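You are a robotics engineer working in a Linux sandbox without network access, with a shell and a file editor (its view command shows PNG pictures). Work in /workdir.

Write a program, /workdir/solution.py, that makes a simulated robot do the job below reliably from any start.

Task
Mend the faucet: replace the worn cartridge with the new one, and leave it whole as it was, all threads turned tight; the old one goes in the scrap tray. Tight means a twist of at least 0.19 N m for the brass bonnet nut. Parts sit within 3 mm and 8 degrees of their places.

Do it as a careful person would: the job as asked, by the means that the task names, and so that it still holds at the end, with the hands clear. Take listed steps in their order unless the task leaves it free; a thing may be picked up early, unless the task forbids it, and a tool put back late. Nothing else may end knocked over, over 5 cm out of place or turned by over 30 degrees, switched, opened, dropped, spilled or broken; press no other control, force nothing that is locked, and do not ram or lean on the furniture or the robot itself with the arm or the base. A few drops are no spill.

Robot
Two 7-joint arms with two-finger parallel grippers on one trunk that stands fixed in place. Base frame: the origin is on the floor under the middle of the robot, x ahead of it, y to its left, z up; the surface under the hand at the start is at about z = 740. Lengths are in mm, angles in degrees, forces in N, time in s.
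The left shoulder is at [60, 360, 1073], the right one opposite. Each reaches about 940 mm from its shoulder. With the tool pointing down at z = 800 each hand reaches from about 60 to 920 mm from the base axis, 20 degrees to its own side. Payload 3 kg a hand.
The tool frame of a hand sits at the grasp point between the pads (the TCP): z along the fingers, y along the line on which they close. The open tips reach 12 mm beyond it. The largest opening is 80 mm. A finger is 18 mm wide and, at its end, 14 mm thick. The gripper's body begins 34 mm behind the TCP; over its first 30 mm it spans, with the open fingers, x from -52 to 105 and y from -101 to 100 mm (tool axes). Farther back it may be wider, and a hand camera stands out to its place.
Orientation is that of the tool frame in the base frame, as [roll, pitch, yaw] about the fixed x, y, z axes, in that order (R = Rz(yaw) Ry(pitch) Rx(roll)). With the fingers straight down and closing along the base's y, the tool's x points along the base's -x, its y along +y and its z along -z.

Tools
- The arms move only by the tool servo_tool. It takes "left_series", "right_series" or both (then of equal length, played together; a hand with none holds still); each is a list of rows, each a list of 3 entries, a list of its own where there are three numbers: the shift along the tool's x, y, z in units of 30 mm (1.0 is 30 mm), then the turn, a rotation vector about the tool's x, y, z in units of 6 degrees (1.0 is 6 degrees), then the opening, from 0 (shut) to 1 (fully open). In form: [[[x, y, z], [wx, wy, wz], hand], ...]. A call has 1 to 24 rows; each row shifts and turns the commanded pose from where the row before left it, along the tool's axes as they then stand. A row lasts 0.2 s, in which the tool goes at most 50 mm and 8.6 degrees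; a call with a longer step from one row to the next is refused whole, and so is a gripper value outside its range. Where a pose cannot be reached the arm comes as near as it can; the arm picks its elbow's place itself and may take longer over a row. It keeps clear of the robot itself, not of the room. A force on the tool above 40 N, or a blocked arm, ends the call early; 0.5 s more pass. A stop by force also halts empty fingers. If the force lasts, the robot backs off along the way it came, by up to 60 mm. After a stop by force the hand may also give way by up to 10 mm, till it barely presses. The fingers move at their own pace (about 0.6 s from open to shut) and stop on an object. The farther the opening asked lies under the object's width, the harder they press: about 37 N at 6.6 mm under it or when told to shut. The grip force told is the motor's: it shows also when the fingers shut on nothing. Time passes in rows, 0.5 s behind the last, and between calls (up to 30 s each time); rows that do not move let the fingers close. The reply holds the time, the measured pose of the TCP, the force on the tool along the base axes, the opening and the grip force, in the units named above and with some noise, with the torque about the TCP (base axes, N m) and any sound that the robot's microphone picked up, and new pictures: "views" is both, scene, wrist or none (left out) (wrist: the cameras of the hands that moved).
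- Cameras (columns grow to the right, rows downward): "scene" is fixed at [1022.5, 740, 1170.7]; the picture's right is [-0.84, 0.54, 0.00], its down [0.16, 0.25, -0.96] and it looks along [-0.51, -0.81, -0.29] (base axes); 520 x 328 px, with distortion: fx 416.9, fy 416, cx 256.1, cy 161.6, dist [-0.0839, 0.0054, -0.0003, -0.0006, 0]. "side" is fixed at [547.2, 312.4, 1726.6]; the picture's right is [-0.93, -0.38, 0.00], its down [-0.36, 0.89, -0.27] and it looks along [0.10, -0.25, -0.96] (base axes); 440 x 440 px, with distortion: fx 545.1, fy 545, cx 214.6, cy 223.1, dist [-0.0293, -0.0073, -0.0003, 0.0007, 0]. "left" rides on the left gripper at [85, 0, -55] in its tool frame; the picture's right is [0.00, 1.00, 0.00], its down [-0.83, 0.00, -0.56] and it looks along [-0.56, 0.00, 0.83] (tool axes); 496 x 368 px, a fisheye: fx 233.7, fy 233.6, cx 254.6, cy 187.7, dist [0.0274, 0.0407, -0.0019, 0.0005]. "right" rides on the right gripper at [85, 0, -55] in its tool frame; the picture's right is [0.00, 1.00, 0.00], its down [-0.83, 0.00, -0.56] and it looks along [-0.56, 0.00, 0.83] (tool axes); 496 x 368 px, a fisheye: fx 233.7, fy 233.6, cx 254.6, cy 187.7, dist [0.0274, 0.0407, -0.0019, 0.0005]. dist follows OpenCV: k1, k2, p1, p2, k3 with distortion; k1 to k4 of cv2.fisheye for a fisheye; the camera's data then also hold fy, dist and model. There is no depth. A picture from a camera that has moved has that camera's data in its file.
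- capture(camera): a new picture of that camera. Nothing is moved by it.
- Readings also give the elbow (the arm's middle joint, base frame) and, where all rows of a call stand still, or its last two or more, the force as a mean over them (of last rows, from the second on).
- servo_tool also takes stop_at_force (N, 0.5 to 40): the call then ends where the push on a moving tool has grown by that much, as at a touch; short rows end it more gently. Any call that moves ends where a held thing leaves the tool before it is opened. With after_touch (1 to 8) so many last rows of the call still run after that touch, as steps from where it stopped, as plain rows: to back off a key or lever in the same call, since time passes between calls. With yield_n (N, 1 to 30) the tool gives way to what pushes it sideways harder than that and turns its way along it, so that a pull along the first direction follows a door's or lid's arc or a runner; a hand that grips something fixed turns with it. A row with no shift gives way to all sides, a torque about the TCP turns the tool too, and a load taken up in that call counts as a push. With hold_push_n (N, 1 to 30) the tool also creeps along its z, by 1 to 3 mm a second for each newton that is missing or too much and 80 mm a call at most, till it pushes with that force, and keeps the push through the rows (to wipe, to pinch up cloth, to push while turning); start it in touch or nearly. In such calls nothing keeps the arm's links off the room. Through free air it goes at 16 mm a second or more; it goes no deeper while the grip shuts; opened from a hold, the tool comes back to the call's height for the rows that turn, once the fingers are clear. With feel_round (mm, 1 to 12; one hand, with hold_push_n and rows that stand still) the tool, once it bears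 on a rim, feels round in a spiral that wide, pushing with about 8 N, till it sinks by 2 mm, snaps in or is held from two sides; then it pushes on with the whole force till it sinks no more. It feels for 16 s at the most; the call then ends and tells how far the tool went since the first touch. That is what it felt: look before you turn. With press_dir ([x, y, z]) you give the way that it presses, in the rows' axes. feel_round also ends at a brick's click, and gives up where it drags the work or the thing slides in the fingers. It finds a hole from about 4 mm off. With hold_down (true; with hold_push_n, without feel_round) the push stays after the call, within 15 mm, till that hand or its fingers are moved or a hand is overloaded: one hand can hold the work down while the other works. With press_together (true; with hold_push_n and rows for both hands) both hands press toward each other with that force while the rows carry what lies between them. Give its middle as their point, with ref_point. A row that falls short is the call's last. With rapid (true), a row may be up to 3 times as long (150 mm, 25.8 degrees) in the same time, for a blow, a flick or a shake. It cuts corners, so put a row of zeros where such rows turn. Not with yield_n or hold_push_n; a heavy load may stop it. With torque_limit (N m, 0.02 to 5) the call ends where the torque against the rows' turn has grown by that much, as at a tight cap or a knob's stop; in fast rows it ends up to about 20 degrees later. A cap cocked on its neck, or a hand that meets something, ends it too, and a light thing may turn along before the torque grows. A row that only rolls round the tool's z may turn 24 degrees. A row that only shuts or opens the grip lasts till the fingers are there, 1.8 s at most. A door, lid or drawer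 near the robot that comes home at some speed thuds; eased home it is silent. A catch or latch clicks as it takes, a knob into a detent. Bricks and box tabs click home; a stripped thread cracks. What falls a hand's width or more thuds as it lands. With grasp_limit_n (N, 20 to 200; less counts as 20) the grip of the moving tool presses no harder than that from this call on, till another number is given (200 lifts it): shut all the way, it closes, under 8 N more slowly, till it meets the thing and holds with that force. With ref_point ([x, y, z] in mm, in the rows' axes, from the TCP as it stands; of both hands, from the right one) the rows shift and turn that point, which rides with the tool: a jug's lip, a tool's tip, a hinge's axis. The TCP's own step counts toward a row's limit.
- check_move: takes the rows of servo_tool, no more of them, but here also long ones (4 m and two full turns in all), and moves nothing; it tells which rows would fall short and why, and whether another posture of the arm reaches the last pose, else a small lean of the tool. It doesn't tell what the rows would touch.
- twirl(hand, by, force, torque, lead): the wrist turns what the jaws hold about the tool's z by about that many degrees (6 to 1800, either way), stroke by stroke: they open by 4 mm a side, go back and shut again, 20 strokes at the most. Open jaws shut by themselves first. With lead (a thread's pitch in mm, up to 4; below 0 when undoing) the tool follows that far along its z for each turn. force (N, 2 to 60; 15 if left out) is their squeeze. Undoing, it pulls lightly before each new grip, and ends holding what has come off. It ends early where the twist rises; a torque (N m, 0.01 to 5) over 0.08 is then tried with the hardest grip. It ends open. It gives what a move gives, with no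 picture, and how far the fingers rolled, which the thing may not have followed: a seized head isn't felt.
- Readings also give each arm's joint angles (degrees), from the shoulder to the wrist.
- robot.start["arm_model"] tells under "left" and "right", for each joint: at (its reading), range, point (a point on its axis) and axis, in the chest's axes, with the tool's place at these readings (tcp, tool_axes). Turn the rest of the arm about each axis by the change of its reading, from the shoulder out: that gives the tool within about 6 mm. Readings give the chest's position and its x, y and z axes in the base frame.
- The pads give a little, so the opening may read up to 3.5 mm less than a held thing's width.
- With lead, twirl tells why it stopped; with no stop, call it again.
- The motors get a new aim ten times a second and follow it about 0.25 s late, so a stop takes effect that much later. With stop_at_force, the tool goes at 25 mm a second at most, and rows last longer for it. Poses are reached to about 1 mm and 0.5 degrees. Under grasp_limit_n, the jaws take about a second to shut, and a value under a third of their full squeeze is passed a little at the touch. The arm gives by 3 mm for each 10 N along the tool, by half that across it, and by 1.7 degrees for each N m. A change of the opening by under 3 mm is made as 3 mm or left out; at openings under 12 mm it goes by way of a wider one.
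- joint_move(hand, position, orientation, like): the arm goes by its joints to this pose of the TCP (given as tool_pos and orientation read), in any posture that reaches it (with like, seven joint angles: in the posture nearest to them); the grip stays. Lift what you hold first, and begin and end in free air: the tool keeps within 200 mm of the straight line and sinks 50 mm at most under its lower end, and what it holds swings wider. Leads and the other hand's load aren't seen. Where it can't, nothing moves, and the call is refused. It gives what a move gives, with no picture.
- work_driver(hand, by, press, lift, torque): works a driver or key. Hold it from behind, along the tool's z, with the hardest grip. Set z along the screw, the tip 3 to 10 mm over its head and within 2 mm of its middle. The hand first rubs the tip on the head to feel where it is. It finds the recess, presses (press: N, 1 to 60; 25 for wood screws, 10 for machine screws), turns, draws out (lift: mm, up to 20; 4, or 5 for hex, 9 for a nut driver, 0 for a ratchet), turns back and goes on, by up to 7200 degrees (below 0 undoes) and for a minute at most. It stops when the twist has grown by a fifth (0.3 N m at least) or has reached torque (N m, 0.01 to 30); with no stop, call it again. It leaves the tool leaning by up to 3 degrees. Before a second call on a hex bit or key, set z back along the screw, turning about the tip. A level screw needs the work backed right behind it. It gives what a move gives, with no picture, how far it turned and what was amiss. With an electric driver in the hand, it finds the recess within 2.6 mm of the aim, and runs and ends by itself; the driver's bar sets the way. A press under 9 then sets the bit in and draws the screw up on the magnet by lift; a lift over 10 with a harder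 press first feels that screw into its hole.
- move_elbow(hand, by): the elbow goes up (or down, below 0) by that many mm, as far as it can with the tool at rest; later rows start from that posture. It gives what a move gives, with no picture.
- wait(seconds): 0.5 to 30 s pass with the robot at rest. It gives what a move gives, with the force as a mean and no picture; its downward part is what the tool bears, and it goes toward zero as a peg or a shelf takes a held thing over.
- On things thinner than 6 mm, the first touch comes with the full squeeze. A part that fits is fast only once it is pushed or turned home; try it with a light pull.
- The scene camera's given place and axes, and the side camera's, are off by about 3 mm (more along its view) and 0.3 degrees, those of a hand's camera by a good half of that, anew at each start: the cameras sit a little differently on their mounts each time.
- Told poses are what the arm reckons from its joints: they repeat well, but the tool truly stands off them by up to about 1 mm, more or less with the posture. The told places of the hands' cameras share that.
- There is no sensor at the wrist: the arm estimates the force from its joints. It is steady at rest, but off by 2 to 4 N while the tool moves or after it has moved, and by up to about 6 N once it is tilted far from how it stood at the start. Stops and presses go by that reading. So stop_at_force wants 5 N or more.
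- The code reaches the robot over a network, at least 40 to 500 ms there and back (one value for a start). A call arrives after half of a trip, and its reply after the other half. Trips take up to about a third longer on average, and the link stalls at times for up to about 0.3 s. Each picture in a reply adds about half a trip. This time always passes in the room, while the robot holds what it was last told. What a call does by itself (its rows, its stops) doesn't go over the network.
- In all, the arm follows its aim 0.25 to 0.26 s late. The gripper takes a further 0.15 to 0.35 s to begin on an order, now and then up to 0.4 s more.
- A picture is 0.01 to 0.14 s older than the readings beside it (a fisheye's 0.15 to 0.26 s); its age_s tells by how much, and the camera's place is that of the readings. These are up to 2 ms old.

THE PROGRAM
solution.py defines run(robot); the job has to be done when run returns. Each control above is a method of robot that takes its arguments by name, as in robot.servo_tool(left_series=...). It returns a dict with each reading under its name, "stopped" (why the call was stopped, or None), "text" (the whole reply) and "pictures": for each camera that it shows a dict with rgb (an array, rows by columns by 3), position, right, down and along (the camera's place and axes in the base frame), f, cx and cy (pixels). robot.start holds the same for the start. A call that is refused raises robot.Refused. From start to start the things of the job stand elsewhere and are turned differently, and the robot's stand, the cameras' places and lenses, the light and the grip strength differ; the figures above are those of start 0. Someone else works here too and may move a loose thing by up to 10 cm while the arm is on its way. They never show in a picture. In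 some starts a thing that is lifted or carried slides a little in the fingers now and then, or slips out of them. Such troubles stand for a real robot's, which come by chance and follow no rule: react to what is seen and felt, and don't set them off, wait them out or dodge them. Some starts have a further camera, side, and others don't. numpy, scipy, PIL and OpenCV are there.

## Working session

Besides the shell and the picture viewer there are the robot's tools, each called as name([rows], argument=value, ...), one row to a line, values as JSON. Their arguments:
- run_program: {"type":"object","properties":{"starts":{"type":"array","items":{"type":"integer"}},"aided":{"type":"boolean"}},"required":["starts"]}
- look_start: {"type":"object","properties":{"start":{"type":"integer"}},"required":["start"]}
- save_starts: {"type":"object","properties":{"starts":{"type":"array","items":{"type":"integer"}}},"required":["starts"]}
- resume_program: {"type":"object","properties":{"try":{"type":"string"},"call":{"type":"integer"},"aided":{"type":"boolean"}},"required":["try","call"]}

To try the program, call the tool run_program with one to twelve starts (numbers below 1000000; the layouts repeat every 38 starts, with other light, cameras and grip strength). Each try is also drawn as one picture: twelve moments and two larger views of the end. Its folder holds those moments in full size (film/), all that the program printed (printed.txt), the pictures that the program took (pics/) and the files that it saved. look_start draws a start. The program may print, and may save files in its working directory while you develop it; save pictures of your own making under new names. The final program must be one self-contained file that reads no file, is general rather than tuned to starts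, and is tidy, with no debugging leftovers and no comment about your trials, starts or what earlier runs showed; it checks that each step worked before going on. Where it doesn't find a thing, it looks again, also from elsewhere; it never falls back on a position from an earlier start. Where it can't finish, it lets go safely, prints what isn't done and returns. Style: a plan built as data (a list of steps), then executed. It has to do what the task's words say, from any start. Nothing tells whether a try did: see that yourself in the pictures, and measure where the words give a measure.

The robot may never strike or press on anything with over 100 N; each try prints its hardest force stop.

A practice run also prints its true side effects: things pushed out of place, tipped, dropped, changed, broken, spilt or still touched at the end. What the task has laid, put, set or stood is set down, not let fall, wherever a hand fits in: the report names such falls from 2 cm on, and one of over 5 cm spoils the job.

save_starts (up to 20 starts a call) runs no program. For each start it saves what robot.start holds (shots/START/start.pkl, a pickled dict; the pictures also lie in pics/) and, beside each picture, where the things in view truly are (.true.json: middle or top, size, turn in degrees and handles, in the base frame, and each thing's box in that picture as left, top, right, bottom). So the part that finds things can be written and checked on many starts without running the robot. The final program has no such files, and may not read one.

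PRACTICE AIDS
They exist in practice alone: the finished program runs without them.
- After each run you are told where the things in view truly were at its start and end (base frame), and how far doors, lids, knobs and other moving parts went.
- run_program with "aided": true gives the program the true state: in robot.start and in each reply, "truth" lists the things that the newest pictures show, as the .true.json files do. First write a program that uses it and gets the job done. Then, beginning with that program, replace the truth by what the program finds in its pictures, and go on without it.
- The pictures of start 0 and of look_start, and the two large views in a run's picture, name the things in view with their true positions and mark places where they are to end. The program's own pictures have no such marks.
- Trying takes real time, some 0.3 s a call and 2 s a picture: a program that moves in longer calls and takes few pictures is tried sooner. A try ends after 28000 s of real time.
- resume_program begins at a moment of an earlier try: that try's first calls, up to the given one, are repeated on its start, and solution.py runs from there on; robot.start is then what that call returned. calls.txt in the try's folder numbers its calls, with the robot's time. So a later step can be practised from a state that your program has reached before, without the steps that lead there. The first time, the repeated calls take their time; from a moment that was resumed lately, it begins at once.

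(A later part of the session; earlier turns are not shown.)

```bash
cd /workdir && sed -n 420,800p dev/core.py
```

```text
        return 0.0, None
    yaws, tilts = np.array([(yaw, tilt) for tilt in tilts
                            for yaw in np.linspace(0, 360, round(23 * np.sin(np.radians(tilt))) + 1, False)]).T
    axes = upright_axes(yaws, tilts)
    overhang = centre * axes[:, :, 2] * [1, 1, 0] * (tilts < 90)[:, None]  # a part that leans has its foot there
    middles = (ground[:, None] + overhang + extent(part, centre, tilts)[:, None] * UP).reshape(-1, 3)
    axes, wall = np.tile(axes, (len(ground), 1, 1)), [circle(0.8 * part.radius, z - centre) for z in part.waists]
    scores, tops = in_batches(lambda *poses: pose_scores(pictures, part, *poses, 7.0), middles, axes), []
    for best in distinct_best(scores, np.hstack([middles, 15 * axes[:, :, 2]]), 8, 10):
        middle, rolled = middles[best], axes[best] @ upright_axes(np.arange(0.0, 360.0, 2.0))
        fits = pose_scores(pictures, part, np.tile(middle, (len(rolled), 1)), rolled, 7.0, part is LEVER)
        start = rolled[fits.argmax()]
        score, x = polish(lambda x: pose_scores(pictures, part, *posed(x), 3.0, part is LEVER), [np.zeros(6)])
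        pose = Pose(*(a[0] for a in posed(x[None])))
        shares = colour_shares(pictures, part, pose.middle + np.concatenate(wall)[None] @ pose.axes.T)
        tops.append((score * (np.sum(shares[shares >= 0] - 0.35) > 0), pose))
    return max(tops, key=lambda top: top[0])


def find_held(picture, hold, tcp, axes):
    """The score, the foot's offset from the TCP and the pitch of a part in the jaws."""
    level_axes, edges = axes * [-1, 1, -1], outline(hold.part)

    def offsets(x):
        return (x[:, :3] - hold.part.grip * UP) * [-1, -1, 1]

    def score(x):
        part_axes = level_axes @ upright_axes(0.0, -x[:, 3]) * [-1, -1, 1]
        feet = tcp + np.einsum("nij,nj->ni", part_axes, x[:, :3] - hold.part.grip * UP)
        sunk = np.abs(offsets(x)[:, 2] - hold.offset[2])
        return picture.edge_score(edges, feet, part_axes) - 0.02 * np.minimum(sunk, 2)

    tries = np.array(list(product(np.arange(-7, 7.1, 0.7), [0], np.arange(-7, 7.1, 0.7),
                                  hold.pitch + np.arange(-14, 14.1, 1.0))))
    best, x = polish(score, tries[np.argsort(-score(tries))[:4]])
    return best, offsets(x[None])[0], x[3]


def dot_scores(picture, foot, axes):
    """How well each whole degree of yaw fits the line between the lever's red and blue dots."""
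    cap = foot + axes[:, 2] * DOTS["red"][2]
    red, blue = (find_mark(picture, colour, cap, 12) for colour in DOTS)
    if red is None or blue is None or abs(span(red - blue) - 14) > 2.5:
        return np.zeros(360)
    return along(np.arange(360.0) + 90) @ (red - blue) / 14


def rib_scores(picture, foot, axes):
    """How well the new cartridge's rib stands out of its body for each whole degree of yaw."""
    rib = np.array(list(product([-2, 0, 2], [-19.2], [2, 8, 14, 20, 24])))
    points = rib @ np.swapaxes(upright_axes(np.arange(360.0)), 1, 2)
    eye = (picture.place - foot) @ axes
    sight = (points - eye) / (points[..., 2:] - eye[2])
    beside_body = np.all([span(eye + sight * (z - eye[2])) > 18.2 for z in range(0, 40, 2)], 0)
    blue = picture.sample(picture.features["blue"], foot + points @ axes.T)
    return (np.clip(blue / 0.4, -1, 1) * beside_body).sum(1) / (beside_body.sum(1) + 1)


def peak_yaw(scores):
    """The middle of the highest hump of scores given for 0, 1, ... 359 degrees."""
    best = np.argmax(sum(np.roll(scores, shift) for shift in range(-8, 9)))
    near = np.arange(best - 25, best + 26)
    weights = np.maximum(scores[near % 360] - (scores[best] + np.median(scores)) / 2, 0) + 1e-9
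    return np.average(near, weights=weights)


def rough_tray(pictures):
    points = grid([550, 0, BENCH_Z + 15], 900, 6.0)
    votes = sum(cv2.blur(p.sample(p.tint[..., 0] > 0.7, points), (13, 13)) for p in pictures)
    return at_height(points.reshape(-1, 3)[votes.argmax()], BENCH_Z)


def find_tray(pictures, centre, half, yaws=range(0, 180, 4)):
    """The score and the place of the red tray, at most half from centre."""
    pitch = 2.0
    points, near = grid(at_height(centre, BENCH_Z), half + 84, pitch), grid(np.zeros(3), 84, pitch)
    masks = [np.where(p.clear, has_colour(p.tint, RED), 0.4) for p in pictures]
    red = np.mean([np.minimum(*(p.sample(mask, points + z * UP) for z in (2, TRAY_HEIGHT - 2)))
                   for p, mask in zip(pictures, masks)], 0)
    tops = []
    for yaw in yaws:
        floor, border = (inside(near, Place(np.zeros(3), yaw), TRAY_HALF + margin) for margin in (0, 14))
        border &= ~floor
        match = cv2.GaussianBlur(cv2.filter2D(red, -1, floor / floor.sum() - border / border.sum()), (0, 0), 1)
        match[span(points - centre) > half] = 0
        tops.append((match.max(), Place(points.reshape(-1, 3)[match.argmax()], yaw)))
    return max(tops, key=lambda top: top[0])


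def blobs(image, radius):
    """How far each pixel stands above a ring around it."""
    size = round(radius)
    ring = cv2.circle(np.zeros((2 * size + 1, 2 * size + 1), np.uint8), (size, size), size, 1)
    image = cv2.GaussianBlur(image, (0, 0), radius / 5)
    return np.maximum(image - cv2.dilate(image, ring), 0)


def find_faucet(pictures, centre):
    """The score and the place of the faucet, by the dots on its lever and the screws in its plate."""
    pitch, small = 1.5, np.ones((3, 3))
    cap, plate = (grid(at_height(centre, z), 350, pitch) for z in (LEVER.seat + DOTS["red"][2], PLATE_Z))
    dots = [{colour: cv2.dilate(blobs(p.sample(p.features[colour], cap), 6 / pitch), small) for colour in DOTS}
            for p in pictures]
    screws = 0
    for picture in pictures:
        grey = picture.sample(picture.features["grey"], plate)
        on_plate = cv2.blur(grey, (15, 15)) < -0.3
        screws += cv2.dilate(np.minimum(blobs(grey, 7.5 / pitch), 0.08) * on_plate, np.ones((5, 5)))

    def shifted(image, point, yaw):
        x, y, _ = upright_axes(yaw) @ point / pitch
        return cv2.warpAffine(image, np.float32([[1, 0, -x], [0, 1, -y]]), image.shape[::-1])

    tops = []
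    for yaw in np.arange(0.0, 360.0, 5.0):
        pairs = (np.minimum(*(shifted(seen[colour], DOTS[colour], yaw) for colour in DOTS)) for seen in dots)
        match = sum(cv2.dilate(np.minimum(pair, 0.12), small) for pair in pairs)
        match = cv2.GaussianBlur(match * sum(np.sqrt(shifted(screws, screw, yaw)) for screw in SCREWS), (0, 0), 1)
        tops.append((match.max(), Place(at_height(cap.reshape(-1, 3)[match.argmax()], 0), yaw)))
    return max(tops, key=lambda top: top[0])


def find_mark(picture, colour, point, search):
    """Where a coloured dot or a grey screw shows near this point and at its height, or None."""
    pitch, size = 0.25, 7 if colour == "grey" else 5
    points = grid(point, search + 3 * size, pitch)
    feature = picture.sample(picture.features[colour], points)
    contrast = cv2.GaussianBlur(feature, (0, 0), size / 4 / pitch) - cv2.GaussianBlur(feature, (0, 0), size / 2 / pitch)
    near = span(points - point) < search
    strength = contrast[near].max()
    if strength < (0.03 if colour == "grey" else 0.045):
        return None
    mark = np.average(points[near], 0, np.maximum(contrast[near] - 0.8 * strength, 0))
    if colour == "grey" and picture.sample(picture.features[colour], mark + circle(8, 0, 32)[None]).max() > -0.27:
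        return None
    return mark


def measure_faucet(pictures, rough):
    """The faucet's exact place and the camera's mount, from the marks seen all round."""
    marks = [(colour, np.add(dot, LEVER.seat * UP)) for colour, dot in DOTS.items()]
    marks += [("grey", np.array(screw)) for screw in SCREWS]
    spread = np.array([2, 2, 2, 0.17, 0.17, 0.17, 10, 10, 5, 0.7, 0.5, 0.5])

    def faucet(x):
        return Place(rough.foot + [x[6], x[7], 0], rough.yaw + x[8])

    def where(x, colour, point):
        return placed(point + (colour != "grey") * x[9:], faucet(x))

    def misses(x):
        for picture in pictures:
            picture.remount(x[:6])
        return np.concatenate([(p.project(where(x, *mark)) - pixel) / 0.3 for p, mark, pixel in seen] + [x / spread])

    x = np.zeros(12)
    for search in (8, 3):
        seen = [(p, mark, find_mark(p, mark[0], where(x, *mark), search)) for p, mark in product(pictures, marks)]
        seen = [(p, mark, p.project(point)) for p, mark, point in seen if point is not None]
        x = least_squares(misses, x, loss="soft_l1").x
        close = np.linalg.norm(misses(x)[:-12].reshape(-1, 2), axis=1) < 4
    if close.sum() < 12 or close.mean() < 0.7:
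        raise Mishap("the marks on the faucet don't agree")
    return faucet(x), x[:6]


def find_free_bench(pictures, centre):
    """A grid of points, the room of the bench's own colour around each, and how far each is inside the bench's edge."""
    pitch = 3.0
    points = grid(at_height(centre, BENCH_Z), 420, pitch)
    near, (votes, views) = np.abs(span(points - centre) - 120) < 40, np.zeros((2, *points.shape[:2]))
    for picture in pictures:
        tint, seen = picture.sample(picture.tint, points), picture.sample(picture.clear, points) > 0.9
        wood = seen & near & has_colour(tint, WOOD)
        if wood.sum() > 100:
            votes += seen & (np.abs(tint - np.median(tint[wood], 0) - [0, 0.01]) < [0.08, 0.1]).all(2)
            views += seen
    patches = cv2.connectedComponents(cv2.medianBlur(np.uint8((votes > 0.6 * views) & (views > 1)), 5))[1]
    if not patches[near].any():
        raise Mishap("no free bench is to be seen")
    free = np.uint8(patches == np.bincount(patches[near & (patches > 0)]).argmax())

    def depth(mask):
        return cv2.distanceTransform(np.pad(mask, 1), cv2.DIST_L2, 5)[1:-1, 1:-1] * pitch

    bench = cv2.fillConvexPoly(np.zeros_like(free), cv2.convexHull(cv2.findNonZero(free)), 1)
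    inland = depth(bench) - cv2.distanceTransform(1 - bench, cv2.DIST_L2, 5) * pitch
    return points[::4, ::4], depth(free)[::4, ::4], inland[::4, ::4]


def find_leaflet(pictures, centre):
    """A point of the leaflet's sloping face and its normal, from its print; None if there is none."""
    sift, views, cloud = cv2.SIFT_create(contrastThreshold=0.015), [], [np.zeros((0, 3))]
    for picture in pictures:
        keys, looks = sift.detectAndCompute(cv2.cvtColor(picture.rgb, cv2.COLOR_RGB2GRAY), np.uint8(picture.clear))
        if len(keys) > 1:
            views.append((picture.place, picture.rays(cv2.KeyPoint_convert(keys)), looks))
    for (eye_a, rays_a, looks_a), (eye_b, rays_b, looks_b) in combinations(views, 2):
        pairs = [best for best, second in cv2.BFMatcher().knnMatch(looks_a, looks_b, 2)
                 if best.distance < 0.8 * second.distance]
        a, b = rays_a[[pair.queryIdx for pair in pairs]], rays_b[[pair.trainIdx for pair in pairs]]
        normal = np.cross(a, b)
        spread = (normal ** 2).sum(1) + 1e-12
        far_a, far_b = ((np.cross(eye_b - eye_a, ray) * normal).sum(1) / spread for ray in (b, a))
        on_a, on_b = eye_a + a * far_a[:, None], eye_b + b * far_b[:, None]
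        meet = (spread > 0.02) & (np.linalg.norm(on_a - on_b, axis=1) < 3)
        cloud.append(on_a[meet & (np.minimum(far_a, far_b) > 50)])
    cloud = np.concatenate(cloud)
    away = span(cloud - centre)
    cloud = cloud[(cloud[:, 2] > BENCH_Z + 30) & (cloud[:, 2] < HIGH_Z) & (away > 100) & (away < 480)]
    if len(cloud) < 20:
        return None
    a, b, c = cloud[np.random.default_rng(0).integers(len(cloud), size=(3, 2000))]
    normals = np.cross(b - a, c - a)
    normals /= np.linalg.norm(normals, axis=1, keepdims=True) + 1e-9
    on_face = np.abs(np.einsum("tpi,ti->tp", cloud - a[:, None], normals)) < 4
    face = cloud[on_face[np.argmax(on_face.sum(1) * (np.abs(np.abs(normals[:, 2]) - 0.5) < 0.2))]]
    if len(face) < 20:
        return None
    normal = np.linalg.svd(face - face.mean(0), full_matrices=False)[2][2]
    return face.mean(0), normal * np.sign(normal[2])


# ---------------------------------------------------------------- the arm

class Arm:
    """Moves one hand to absolute poses: a position, a heading and a lean."""

    def __init__(self, robot, side):
        self.robot, self.side, self.reply = robot, side, robot.start
        self.sign = 1 if side == "left" else -1
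        self.shoulder = np.add(robot.start["arm_model"][side]["point"][0], robot.start["chest position"])
        self.opening = float(self.reading("finger_gap"))
        self.aim_here()
        eye, *axes = (robot.start["pictures"][side][name] for name in CAMERA_POSE)
        self.camera = np.array([eye - self.pos, *axes]) @ self.reckoned[1]  # its pose in the tool frame
        self.mount = np.zeros(6)
        self.body_views = []  # the gripper's body, as the camera's pictures showed it
        self.idle_twists = []  # what the arm reads as a twist when there is none

    def reading(self, name):
        return np.array(self.reply[f"{self.side}_{name}"], float)

    def measured(self):
        """The position and the axes of the tool."""
        axes = Rotation.from_euler("xyz", self.reading("orientation"), degrees=True).as_matrix()
        return self.reading("tool_pos"), axes

    def twist(self):
        return self.reading("torque")[2] - np.median(self.idle_twists[-80:])

    def held_up(self):
        """Whether the hand rests on something, short of its aim."""
        return self.reading("tool_pos")[2] > self.pos[2] + 1.4 and self.reading("wrist_force")[2] > 4.5

    def measured_pose(self):
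        pos, axes = self.measured()
        rough = bearing(pos - self.shoulder) + self.sign * self.reading("joint angles")[6]
        return np.array([*pos, rough + wrap(bearing(axes[:, 1]) - 90 - rough), np.degrees(np.arcsin(-axes[2, 0]))])

    def aim_at(self, pose):
        self.pos, self.heading, self.lean = pose[:3], *pose[3:]
        self.reckoned = self.pos, tool_axes(self.heading, self.lean)  # where the rows so far put the tool

    def aim_here(self):
        self.aim_at(self.measured_pose())
        self.reckoned = self.measured()

    def mid_heading(self, pos):
        """The heading at which the wrist is in the middle of its range."""
        return bearing(pos - self.shoulder) - 45 * self.sign

    def wrist_turn(self, pos, heading):
        return wrap(heading - self.mid_heading(pos))

    def spare_reach(self, pos, axes=tool_axes(0.0)):
        wrist = np.einsum("...i,...ij->...j", pos - self.shoulder, axes) - [0, 0, WRIST]
        return 718 - np.hypot(span(wrist) - 88, wrist[..., 2])

    def nearest_reachable(self, pos, spare, axes=tool_axes(0.0)):
        pos = np.array(pos, float)
        while self.spare_reach(pos, axes) < spare:
            pos -= along(bearing(pos - self.shoulder))
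        return pos

    def row_to(self, pose):
        pos, axes = self.reckoned
        self.aim_at(pose)
        spin = Rotation.from_matrix(axes.T @ self.reckoned[1]).as_rotvec(degrees=True)
        return [*np.round([(self.pos - pos) @ axes / 30, spin / 6], 6).tolist(), min(self.opening / 80, 1.0)]

    def servo(self, rows, **options):
        try:
            self.reply = self.robot.servo_tool(**{f"{self.side}_series": rows}, **options)
        except self.robot.Refused:
            self.aim_here()
            raise

    def move(self, pos=None, heading=None, lean=None, step=35.0, turn=7.5, rest=0, loaded=False, **options):
        """Goes in rows of at most step mm and turn degrees; tells whether a stop that was asked for ended it.

        Half of what the tool ends off its aim is made up for in the next move, unless it is loaded.
        """
        start = np.array([*self.pos, self.heading, self.lean])
        way = np.array([*(self.pos if pos is None else pos), self.heading if heading is None else heading,
                        self.lean if lean is None else lean]) - start
        count = int(np.ceil(max(np.linalg.norm(way[:3]) / step, np.linalg.norm(way[3:]) / turn, 1)))
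        poses = start + way * np.minimum(np.arange(1, count + rest + 1) / count, 1)[:, None]
        spare = min(8, *(self.spare_reach(end[:3], tool_axes(*end[3:])) - 0.5 for end in (start, start + way)))
        for pose in poses:  # a leaning hand that turns swings its wrist outward
            pose[:3] = self.nearest_reachable(pose[:3], spare, tool_axes(*pose[3:]))
        for some in np.split(poses, range(24, len(poses), 24)):
            self.servo([self.row_to(pose) for pose in some], **options)
            stopped = self.reply["stopped"] or "out of reach" * ("out of reach" in self.reply["text"])
            if stopped and "asked" not in stopped and not ("its limit" in stopped and "stop_at_force" in options):
                if "blocked" in stopped:
                    self.lift_elbow()
                self.aim_here()
                raise Mishap(f"the arm was stopped ({stopped})")
            if stopped:
                self.aim_at(start + way * ((self.measured_pose() - start) @ way) / (way @ way + 1e-9))
                if "now the measured one" in stopped:
                    self.reckoned = self.measured()
                return True
        if not loaded:
            self.idle_twists.append(self.reading("torque")[2])
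            (pos, axes), (true_pos, true_axes) = self.reckoned, self.measured()
            self.reckoned = (pos + true_pos) / 2, Rotation.from_matrix([axes, true_axes]).mean().as_matrix()
        return False

    def lift_elbow(self):
        """Undoes the elbow's drift to the side."""
        self.reply = self.robot.move_elbow(hand=self.side, by=200)

    def can_reach(self, pos, heading, lean):
        """Asks the robot whether the hand gets over this pose upright, leans there and comes down."""
        ghost, above = copy(self), at_height(pos, TRAVEL_Z)
        corners = np.array([[*self.pos, self.heading, self.lean], [*above, heading, 0], [*above, heading, lean],
                            [*pos, heading, lean]])
        poses = np.concatenate([np.linspace(a, b, 7)[1:] for a, b in zip(corners, corners[1:])])
        reply = self.robot.check_move(**{f"{self.side}_series": [ghost.row_to(pose) for pose in poses]})
        return "short" not in reply["text"]

    def feel_round(self, push, width):
        """Presses straight down and feels round for a hole."""
        self.servo([[*STILL, self.opening / 80]] * 2, hold_push_n=push, feel_round=width,
                   press_dir=(-UP @ self.reckoned[1]).tolist())
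        self.aim_at(np.array([*self.reading("tool_pos"), self.heading, self.lean]))

    def set_jaws(self, opening):
        """Opens or shuts the jaws, and tells their gap."""
        self.opening = opening
        for _ in range(3):
            self.servo([[*STILL, opening / 80]])
            if not self.reply["stopped"]:
                break
            self.reckoned = self.measured()
        return self.reading("finger_gap")

    def look(self):
        pos, axes = self.measured()
        data = self.robot.capture(camera=self.side)["pictures"][self.side]
        self.body_views.append(data["rgb"][-12:-4:2, 100:400:4])
        offset, *camera_axes = self.camera @ axes.T
        data = {**data, **dict(zip(CAMERA_POSE, [pos + offset, *camera_axes]))}
        return Picture(data, np.concatenate(self.body_views), self.mount)


# ---------------------------------------------------------------- the bench

def jaw_opening(part):
    return part.width + min(1.5 * part.width, 23)


def hand_shape(opening, *others):
    """For each opening, the fingers' boxes and the others."""
    boxes = np.array([*FINGERS, *others], float)
    widening = np.outer(np.arange(len(boxes)) < len(FINGERS), [0, 0, 0.5, 0, 0])
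    return boxes + np.reshape(opening, (-1, 1, 1)) * widening
```

```bash
cd /workdir && sed -n 800,1230p dev/core.py
```

```text
def upright_shape(part):
    """The hand with an upright part between its open jaws."""
    handle = HANDLE_LENGTH - part.radius if part is LEVER else 0
    return hand_shape(jaw_opening(part), HULL, (-handle, handle, 0, part.radius, part.grip))


@lru_cache(None)
def surface(part):
    """Points all over the part, about its middle."""
    points = [circle(radius, z, 24) for radius, z in dotted(np.array([*part.profile, part.profile[0]]))[:-1]]
    points += [HANDLE + [0, y, z] for y, z in product((-8, 8), (-4, 4)) if part is LEVER]
    return np.concatenate(points) - middle_height(part) * UP


def judge_grips(part, middles, axes):
    """For poses of a fallen part in the tool frame: its width, and the cost, lean and height of letting it down.

    It costs least where the part falls onto its foot, more where it comes to lie on its side.
    """
    points, leans = middles[:, None] + surface(part) @ np.swapaxes(axes, 1, 2), np.arange(-56.0, 41.0, 2.0)
    x, y, z = np.moveaxis(points, 2, 0)
    width = 2 * np.where((np.abs(x) < 11) & (z < 14), np.abs(y), 0).max(1)
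    vertical = tool_axes(0.0, leans)[:, 2].T
    heights, tilts = -(points @ vertical).min(1), np.degrees(np.arccos(np.clip(axes[:, :, 2] @ vertical, -1, 1)))
    costs = np.where(tilts < part.rights, np.maximum(tilts - part.rights / 3, 0) / 3, 25 + np.abs(tilts - 85) / 3)
    costs += heights + middles @ vertical - extent(part, middle_height(part), tilts) + np.abs(leans) / 40
    costs[(heights < hand_extent(leans)) | (z.min(1) < -30)[:, None] | (width > 76)[:, None]] = np.inf
    each, best = np.arange(len(costs)), costs.argmin(1)
    return np.column_stack([width, costs[each, best], leans[best], heights[each, best]])


def top_points(part):
    """The top of a part, as points in its own frame."""
    if part.width < part.radius:
        return np.concatenate([circle(part.radius, 38), circle(12, 49), circle(6.5, part.height)])
    handle = np.linspace([30, 0, part.height], [HANDLE_LENGTH, 0, part.height], 8 if part is LEVER else 0)
    return np.concatenate([circle(part.radius, part.height), circle(part.radius / 2, part.height, 4),
                           handle + [0, 8, 0], handle - [0, 8, 0]])


class Bench:
    """Knows what stands where, and chooses hand poses that keep clear of it."""

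    def __init__(self, arm, faucet, tray, pictures):
        self.arm, self.faucet, self.tray = arm, faucet, tray
        self.spots, self.room, self.inland = find_free_bench(pictures, faucet.foot)
        self.leaflet = find_leaflet(pictures, faucet.foot)
        self.places = {part: self.seat(part) for part in (LEVER, DOME, NUT, RING, WORN)}
        self.failed = []  # the headings of grasps that came to nothing

    def seat(self, part):
        return Place(at_height(self.faucet.foot, part.seat), self.faucet.yaw)

    def on_faucet(self, part):
        return part in self.places and span(self.places[part].foot - self.faucet.foot) < 15

    def in_tray(self, part):
        return part in self.places and inside(self.places[part].foot, self.tray, TRAY_HALF)

    def level(self, points):
        """The points on the bench, the tray's floor or the faucet's plate under these."""
        on_plate, in_tray = inside(points, self.faucet, PLATE_HALF), inside(points, self.tray, TRAY_HALF)
        z = np.select([on_plate, in_tray], [PLATE_Z, TRAY_Z], BENCH_Z)
        return points * [1, 1, 0] + z[..., None] * UP

    def read_map(self, values, points):
        """What a map of the bench says at these points."""
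        x, y, _ = np.moveaxis(points - self.spots[0, 0], -1, 0) / span(self.spots[0, 1] - self.spots[0, 0])
        return map_coordinates(values, [y, x], order=1, mode="nearest")

    def ground(self, part, centre, half, pitch, but=()):
        """Points around centre on which the part could rest."""
        points = self.level(grid(centre, half, pitch))
        others = [self.faucet.foot, *but] + [place.foot for other, place in self.places.items() if other is not part]
        vacant = np.all([span(points - foot) > 30 for foot in others], 0)
        return points[vacant & (self.read_map(self.inland, points) > -40)]

    def off_leaflet(self, pos):
        """The position, raised till the hand can turn there clear of the leaflet."""
        if not self.leaflet:
            return pos
        point, normal = self.leaflet
        return at_height(pos, np.clip(pos[2] + (95 - (pos - point) @ normal) / normal[2], pos[2], HIGH_Z))

    def follow(self, picture):
        """Notes where the loose things in the picture stand; tells whether one has moved."""
        moved = False
        score, tray = find_tray([picture], self.tray.foot, 130)
        if score > max(find_tray([picture], self.tray.foot, 3, [self.tray.yaw])[0] + 0.1, 0.6):
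            moved, self.tray = True, tray
        for part, place in self.places.items():
            if self.on_faucet(part) or not picture.shows(place.foot):
                continue
            score, foot = find_standing(picture, part, grid(place.foot, 6, 1.0))
            if score < FOUND:
                needed = min(max(score, 0.1) + FOUND, SURE)
                score, foot = find_standing(picture, part, self.ground(part, place.foot, 130, 1.5))
                if score < needed:
                    continue
            shifted = span(foot - place.foot) > (6 if score > SURE else 10)
            self.places[part] = Place(foot, None if shifted and part.jaw_step > 15 else place.yaw)
            moved |= shifted
        return moved

    def obstacles(self, but, steep):
        """Points on all that a hand could meet; one that leans steeply does not get under the spout."""
        ridge = SPOUT_RADIUS * np.array([[0, -1, 0], [0, -0.7, 0.7], [0, 0, 1], [0, 0.7, 0.7], [0, 1, 0]])
        spout = placed((dotted(SPOUT)[:, None] + ridge).reshape(-1, 3), self.faucet)
        tops = [placed(np.concatenate([circle(28, MOUTH_Z), rectangle(PLATE_HALF, PLATE_Z)]), self.faucet),
                placed(rectangle(TRAY_HALF - 2, TRAY_HEIGHT), self.tray)]
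        tops += [placed(top_points(part), Place(place.foot, place.yaw or 0.0))
                 for part, place in self.places.items() if part is not but]
        tops = np.concatenate(tops + [spout] * steep)
        points = np.concatenate([tops - depth * UP for depth in (0, 30, 60)] + [spout] * (not steep))
        return points[points[:, 2] > BENCH_Z]

    def clearance(self, part, shape, tcp, heading, lean, obstacles):
        """The least room around the shape on its way down to each pose, and in the camera's view of the part."""
        axes, shape = tool_axes(heading, lean), np.broadcast_to(shape, (len(tcp), *shape.shape[1:]))

        def room(x, y, z, back, front, half, rounding, end):
            x, y = np.maximum(back - x, x - front), np.abs(y) - half
            aside = np.hypot(np.maximum(x, 0), np.maximum(y, 0)) + np.minimum(np.maximum(x, y), 0)
            return np.maximum(aside - rounding, z - end).min(1)

        def least_room(tcp, axes, shape):
            local = np.moveaxis((obstacles - tcp[:, None]) @ axes, 2, 0)
            in_view = np.maximum(room(*local, 0, 45, 0, part.radius, part.grip - 28) + 12, 4)
            return np.min([room(*local, *box) for box in np.moveaxis(shape, 0, 2)[..., None]] + [in_view], 0)

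        least = in_batches(least_room, tcp, axes, shape, size=1000)
        if self.leaflet:
            point, normal = self.leaflet
            x, y, z = (normal @ axes).T
            for back, front, half, rounding, end in [*np.moveaxis(shape, 0, 2), (0, 0, 0, 110, -200)]:
                nearest = np.minimum(back * x, front * x) - half * np.abs(y) - rounding * np.hypot(x, y) + end * z
                least = np.minimum(least, (tcp - point) @ normal + nearest)
        return least

    def best_pose(self, part, shape, tcp, heading, lean, merit, wanted, least=-5):
        """Of these poses the one that is reached, has the room wanted and has the most merit."""
        arm = self.arm
        turn, axes = arm.wrist_turn(tcp, heading), tool_axes(heading, lean)
        above = tcp + way_up(heading, lean) * (TRAVEL_Z - tcp[:, 2:])
        spare = np.minimum(arm.spare_reach(tcp, axes), arm.spare_reach(above, axes))
        spare = np.where(np.abs(lean) > STEEP, np.minimum(spare, arm.spare_reach(above)), spare)
        folded = 380 + 1.5 * np.abs(lean) - span(tcp - WRIST * axes[:, :, 2] - arm.shoulder)
        merit = merit - np.abs(turn) / 100 + np.minimum(spare, 15) / 3 - np.maximum(folded, 0) / 7
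        tips = tcp + np.multiply.outer([1, -1], (shape[:, 0, 2:3] - 6) * axes[:, :, 1])
        merit -= np.maximum(14 - self.read_map(self.room, tips).min(0), 0) * (tcp[:, 2] < BENCH_Z + 42)
        usable = (np.abs(turn) <= WRIST_PLAY) & (spare > 0) & np.isfinite(merit)
        if not usable.any():
            raise Mishap(f"there is no place for the {part.name} within reach")
        heading, room = arm.mid_heading(tcp) + turn, np.full(len(tcp), -np.inf)
        shape = np.broadcast_to(shape, (len(tcp), *shape.shape[1:]))
        for steep in (False, True):
            some = usable & ((np.abs(lean) > STEEP) == steep)
            if some.any():
                poses = tcp[some], heading[some], lean[some]
                room[some] = self.clearance(part, shape[some], *poses, self.obstacles(part, steep))
        merit = np.where(room > least, merit + np.minimum(room, wanted) + 3 * np.minimum(room - 3, 0), -np.inf)
        while np.isfinite(merit.max()):
            best = merit.argmax()
            if abs(lean[best]) < STEEP or arm.can_reach(tcp[best], heading[best], 1.08 * lean[best]):
                return tcp[best], heading[best], lean[best]
            alike = (np.abs(heading - heading[best]) < 20) & (lean / lean[best] > 0.9) & (span(tcp - tcp[best]) < 80)
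            merit[alike] = -np.inf
        raise Mishap(f"there is no room for the hand with the {part.name}")

    def fits(self, turn):
        """Whether the wrist can put a part on the faucet when the hand's heading is that far from the part's yaw."""
        return np.abs(self.arm.wrist_turn(self.faucet.foot, self.faucet.yaw + turn)) <= WRIST_PLAY

    def shunned(self, heading):
        return sum(np.abs(wrap(heading - failed)) < 40 for failed in self.failed)

    def grasp_pose(self, part):
        """A pose that grips the part, if possible so that it can go straight onto the faucet."""
        foot, yaw = self.places[part]
        turn, skew, lean = np.array(list(product(np.arange(0.0, 360.0, part.jaw_step),
                                                 range(-part.skew, part.skew + 1, 8), range(-24, 25, 8)))).T
        tcp = foot + part.grip * UP + np.abs(lean)[:, None] * UP * (part is RING) / 6
        heading = yaw + turn + skew
        merit = 8 * self.fits(turn) - 9 * self.shunned(heading) - np.abs(skew) / 4 - np.abs(lean) / 2
        return self.best_pose(part, hand_shape(jaw_opening(part), *BODY), tcp, heading, lean, merit, 15, 2)

    def hemmed_in(self, part):
        """Whether the part's usual grips have no room, or the best of them has been tried in vain."""
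        try:
            return self.shunned(self.grasp_pose(part)[1]) > 0
        except Mishap:
            return True

    def lying_grasp(self, part, pose):
        """A pose that grips a fallen part so that it can be turned toward upright, or at least moved; and its catch."""
        spots = np.outer([*part.waists, middle_height(part)], UP)
        if part is LEVER and pose.axes[2, 2] > UPRIGHT:  # its handle and the top of its cap may be free
            spots[:2] = HANDLE[6], 20 * UP
        heading, lean, spot, back = np.array(list(product(range(0, 360, 6), range(-56, 41, 4), range(3), (3, 7, 11)))).T
        axes = tool_axes(heading, lean)
        held = np.swapaxes(axes, 1, 2) @ pose.axes
        middles = back[:, None] * UP - np.einsum("nij,nj->ni", held, spots[spot] - middle_height(part) * UP)
        tcp = pose.middle - np.einsum("nij,nj->ni", axes, middles)
        width, cost, *letting_down = in_batches(lambda *poses: judge_grips(part, *poses), middles, held, size=200).T
        askew = np.sin(2 * np.arcsin(np.clip(held[:, 1, 2], -1, 1)))  # the jaws meet neither its wall nor its ends
        cost += 0.7 * np.maximum(width - np.where(spots[spot, 0], 0, 2 * part.radius), 0) + 25 * askew ** 2
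        cost += 4 * (back.max() - back) * held[:, 1, 2] ** 2  # a pad on one of its ends must not get into the hole
        cost += back + np.abs(lean) / 20 + 9 * self.shunned(heading)
        cost[tcp[:, 2] < self.level(pose.middle)[2] + hand_extent(lean)] = np.inf
        grasp = self.best_pose(part, hand_shape(np.minimum(width + 16, 80), *BODY), tcp, heading, lean, -cost, 10)
        turned = np.abs(wrap(heading - grasp[1])) + np.abs(lean - grasp[2])
        best = np.argmin(np.linalg.norm(tcp - grasp[0], axis=1) + turned)
        return grasp, Catch(part, Pose(middles[best], held[best]), *(a[best] for a in letting_down), width[best])

    def way_out(self, part, pose, hand):
        """The level shift that takes a part from under the spout, to the side that the hand is on."""
        points = np.vstack([pose.middle + surface(part) @ pose.axes.T, hand])
        u, v, z = ((points - self.faucet.foot) @ upright_axes(self.faucet.yaw)).T
        side, margin = np.sign(v[-1]), SPOUT_RADIUS + 4
        low = (u > SPOUT[0, 0]) & (u < SPOUT[-1, 0] + margin) & (z < SPOUT[1, 2])
        if not (np.abs(v[low]) < margin).any():
            return np.zeros(3)
        return side * (margin - (side * v[low]).min()) * along(self.faucet.yaw + 90)

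    def free_spots(self, radius):
        """Spots near the faucet with that much free bench round them, and their merit, which falls near its edge."""
        away = span(self.spots - self.faucet.foot)
        apart = np.min([span(self.spots - place.foot) for place in self.places.values()], 0, initial=90)
        merit = 7 * np.sqrt(np.clip(self.room - radius, 0, 40)) + np.minimum(self.inland, 160) / 3
        merit += apart / 2 - away / 12
        free = (self.room > radius + 10) & (away > 100) & (away < 300) & ~inside(self.spots, self.tray, TRAY_HALF)
        return self.spots[free], merit[free]

    def regrasp_merit(self, part, shape, tcp, heading, lean):
        """How well the hand comes back to each pose once a cartridge stands in the tray."""
        in_tray = placed(rectangle(TRAY_HALF - 25, TRAY_Z - BENCH_Z + WORN.height, 5), self.tray)
        obstacles = np.concatenate([self.obstacles(part, abs(lean) > STEEP)] + [in_tray] * (not self.in_tray(WORN)))
        room = self.clearance(part, shape, tcp, heading, np.full(len(tcp), lean), obstacles)
        spare = self.arm.spare_reach(tcp, tool_axes(heading, lean))
        play = WRIST_PLAY - np.abs(self.arm.wrist_turn(tcp, heading))
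        return 2 * np.minimum(room - 12, 0) + np.minimum(spare - 10, 0) + 3 * np.minimum(play - 5, 0)

    def parking_pose(self, hold):
        """A pose that stands the held part on free bench, where it can be gripped again as the faucet needs it."""
        part, shape = hold.part, upright_shape(hold.part)
        regrip = next((turn for turn in range(0, 360, max(part.jaw_step, 90)) if self.fits(turn - hold.yaw)), 0)
        spots, merit = self.free_spots(part.radius)
        spot, turn = (a.ravel() for a in np.meshgrid(range(len(spots)), np.arange(-180.0, 180.0, 30.0)))
        heading = self.arm.heading + turn
        merit = merit[spot] - np.abs(turn) / 60
        merit += self.regrasp_merit(part, shape, spots[spot] + part.grip * UP, heading + regrip, 0.0)
        tcp = spots[spot] - upright_axes(heading) @ hold.offset
        return self.best_pose(part, shape, tcp, heading, np.full(len(tcp), hold.pitch), merit, 28)

    def tipping_pose(self, catch):
        """A pose on free bench at which to let down a part that was gripped lying."""
        part, (middle, axes) = catch.part, catch.pose
        spots, merit = self.free_spots(middle_height(part) + 5)
        spot, heading = (a.ravel() for a in np.meshgrid(range(len(spots)), np.arange(0.0, 360.0, 20.0)))
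        tcp, merit = spots[spot] + catch.height * UP - tool_axes(heading, catch.lean) @ middle * [1, 1, 0], merit[spot]
        top, again = tool_axes(0.0, catch.lean) @ axes[:, 2], (heading, 0.0)
        if top[2] < np.cos(np.radians(part.rights)):  # it will lie, and the next grip leans toward its top
            again = (heading + bearing(top), -45.0) if top[0] > 0 else (heading + bearing(-top), 28.0)
        merit += self.regrasp_merit(part, hand_shape(2 * part.radius + 16, HULL), tcp, *again)
        merit -= 25 * self.shunned(heading)
        x, y, z = (middle + surface(part) @ axes.T).T
        shape = hand_shape(catch.width + 12, HULL, (x.min(), x.max(), np.abs(y).max(), 0, z.max()))
        return self.best_pose(part, shape, tcp, heading, np.full(len(tcp), catch.lean), merit, 20)

    def tray_pose(self, hold):
        """A pose that stands the held part in the tray, leaning where that is needed to reach it."""
        u, v, heading, lean = np.array(list(product(range(-28, 29, 7), range(-16, 17, 8), range(0, 360, 20),
                                                    range(-24, 25, 6))), float).T
        tilt = lean - hold.pitch
        feet = placed(np.column_stack([u, v, TRAY_Z - BENCH_Z + 17 * np.abs(np.sin(np.radians(tilt)))]), self.tray)
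        tcp = feet - upright_axes(heading, tilt) @ hold.offset
        merit = -np.abs(tilt) / 2 - np.hypot(u, v) / 10
        return self.best_pose(hold.part, upright_shape(hold.part), tcp, heading, lean, merit, 12)


# ---------------------------------------------------------------- the job

class Job:
    def __init__(self, robot):
        self.arms = [Arm(robot, side) for side in ("right", "left")]
        self.start_pictures = [Picture(data, data["rgb"]) for data in robot.start["pictures"].values()]
        self.arm = self.bench = self.hold = None
        self.missing = {}  # parts that have to be looked for, and where they were last

    # moving

    def go(self, *pose, **options):
        """Moves the working hand, and checks that it keeps its load."""
        stopped = self.arm.move(*pose, **options)
        if self.hold and not self.jaws_hold(self.hold):
            raise Mishap(f"the {self.hold.part.name} slipped out of the jaws")
        return stopped

    def jaws_hold(self, hold):
        return -2.5 < self.arm.reading("finger_gap") - hold.width < 4.5

    def over(self, z, pose=None):
        """The point at that height on the line along which the hand comes down to a pose."""
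        tcp, heading, lean = pose or (self.arm.pos, self.arm.heading, self.arm.lean)
        return tcp + way_up(heading, lean) * (z - tcp[2])

    def rise(self):
        if self.arm.pos[2] < TRAVEL_Z - 1:
            over_faucet = span(self.arm.pos - self.bench.faucet.foot) < 25
            self.go(at_height(self.arm.pos, TRAVEL_Z) if over_faucet else self.over(TRAVEL_Z))
        if abs(self.arm.lean) > STEEP:
            self.go(lean=0.0)

    def travel(self, pose):
        """Goes over a pose, and leans far only there."""
        self.rise()
        if abs(pose[2]) > STEEP:
            self.go(self.over(TRAVEL_Z, pose), pose[1], 0.0)
        self.go(self.over(TRAVEL_Z, pose), *pose[1:], rest=1)

    def feel_way(self, pos, step=4.0):
        """Goes gently toward pos; tells whether something stopped the hand before it."""
        return self.go(pos, step=step, loaded=True, stop_at_force=7)

    def come_down(self, pose, z):
        """Comes down toward a pose as far as that height, which has to be free."""
        quick = GUARD_Z + (self.hold.part.grip if self.hold else 12)
        if self.arm.pos[2] > quick + 5:
            self.go(self.over(max(quick, z), pose))
        for _ in range(2):
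            if z >= quick or not (self.feel_way(self.over(z, pose)) or self.arm.held_up()):
                return
        raise Mishap("something is in the way of the hand")

    def look_from(self, pos, turn):
        pos = self.arm.nearest_reachable(pos, np.interp(pos[2], [TRAVEL_Z, TRAVEL_Z + 60], [2, 20]))
        self.go(pos, self.arm.mid_heading(pos) + turn, 0.0, rest=2)
        return self.arm.look()

    def sweep(self, turns):
        """The wrist turns in the order that begins nearest to where the wrist is."""
        now = self.arm.heading - self.arm.mid_heading(self.arm.pos)
        return turns if abs(turns[0] - now) < abs(turns[-1] - now) else turns[::-1]

    def hover(self, choose):
        """Goes over the pose that choose gives, and chooses anew if things have been moved."""
        self.rise()
        for _ in range(5):
            pose = choose()
            self.travel(pose)
            picture = self.arm.look()
            if not self.bench.follow(picture):
                return pose, picture
        raise Mishap("the things on the bench keep moving")

    # finding

    def choose_arm(self, effort):
        """Makes the arm with the least effort the working one, and takes the other out of the way."""
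        self.arm, idle = sorted(self.arms, key=effort)
        idle.move(at_height(idle.pos, max(idle.pos[2], 1100)))
        aside = at_height(idle.shoulder + [420, 0, 0], IDLE_Z)
        idle.move(aside, idle.mid_heading(aside))
        self.go(at_height(self.arm.pos, max(self.arm.pos[2], HIGH_Z)))

    def survey(self):
        centre = rough_tray(self.start_pictures)
        self.choose_arm(lambda arm: span(centre - arm.shoulder) + 30 * arm.sign)
        for shift in [np.zeros(3), *circle(150, 0, 4)]:
            pictures = [self.look_from(at_height(centre + shift, HIGH_Z), turn) for turn in self.sweep((-120, 0, 120))]
            score, faucet = find_faucet(pictures, centre + shift)
            if score > 0.06:
                break
        else:
            raise Unseen("the faucet is not to be seen")
        tray = find_tray(pictures, centre, 200)[1]
        self.choose_arm(lambda arm: max(span(faucet.foot - arm.shoulder) + 60, span(tray.foot - arm.shoulder))
                        + 2 * max(CRAMPED - span(faucet.foot - arm.shoulder), 0))
        close = [self.look_from(at_height(faucet.foot, HIGH_Z), self.sweep((-130, 130))[0])]
        close += [self.look_from(at_height(faucet.foot, TRAVEL_Z), turn) for turn in self.sweep(range(-130, 131, 52))]
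        faucet, self.arm.mount = measure_faucet(close, faucet)
        self.bench = Bench(self.arm, faucet, tray, pictures + close)
        ground = self.bench.ground(NEW, faucet.foot, 330, 2.0)
        score, foot = max((find_standing(picture, NEW, ground) for picture in close), key=lambda top: top[0])
        if score > SURE:
            self.bench.places[NEW] = Place(foot, None)
        else:
            self.missing[NEW] = faucet.foot

    def look_round(self, centre, z, back):
        """Pictures from four sides, with the hand that far back from centre."""
        self.rise()
        middle = self.arm.mid_heading(centre)
        return [self.look_from(self.bench.off_leaflet(at_height(centre, z) - back * along(middle + turn)), turn)
                for turn in self.sweep((-135, -45, 45, 135))]

    def locate(self, part):
        """The pose of a missing part: looks where it was last, then from higher up and from all round."""
        bench, last, refuted, likely = self.bench, self.missing[part], [], []
        seat, tilts = bench.seat(part).foot, [0, 18, 90, 162, 180] + [109] * (part.width < part.radius)
        perches = np.concatenate([grid(seat + z * UP, 12, 3.0).reshape(-1, 3) for z in range(0, 50, 3)])
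        needed = FOUND + 0.05 * len(bench.failed)

        def find(pictures, centre, half):
            tops = [find_lying(pictures, part, bench.ground(part, centre, half, 3.0, refuted), tilts)]
            if span(seat - centre) < half and all(span(seat - guess) > 20 for guess in refuted):
                tops.append(find_lying(pictures, part, perches, range(0, 61, 15)))
            score, pose = max(tops, key=lambda top: top[0])
            if part is RING and pose and inside(pose.middle, bench.tray, TRAY_HALF + 15):
                score *= 0.7  # the tray's red corners look much like it
            return score, pose

        score, pose = find(self.look_round(last, TRAVEL_Z, 45), last, 120)
        if score > needed and span(pose.middle - last) < 50:
            return pose
        for centre in [last, *(bench.faucet.foot + circle(150, 0, 4))]:
            pictures = None
            for _ in range(3):
                if score > GLIMPSED:
                    guess = pose.middle
                    score, pose = find(self.look_round(guess, TRAVEL_Z, 45), guess, 50)
                    if score > needed:
                        return pose
                    if score > LIKELY:
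                        likely.append((score, pose))
                    refuted.append(guess)
                pictures = pictures or self.look_round(centre, HIGH_Z, 0)
                score, pose = find(pictures, centre, 240)
                if score < GLIMPSED:
                    break
```

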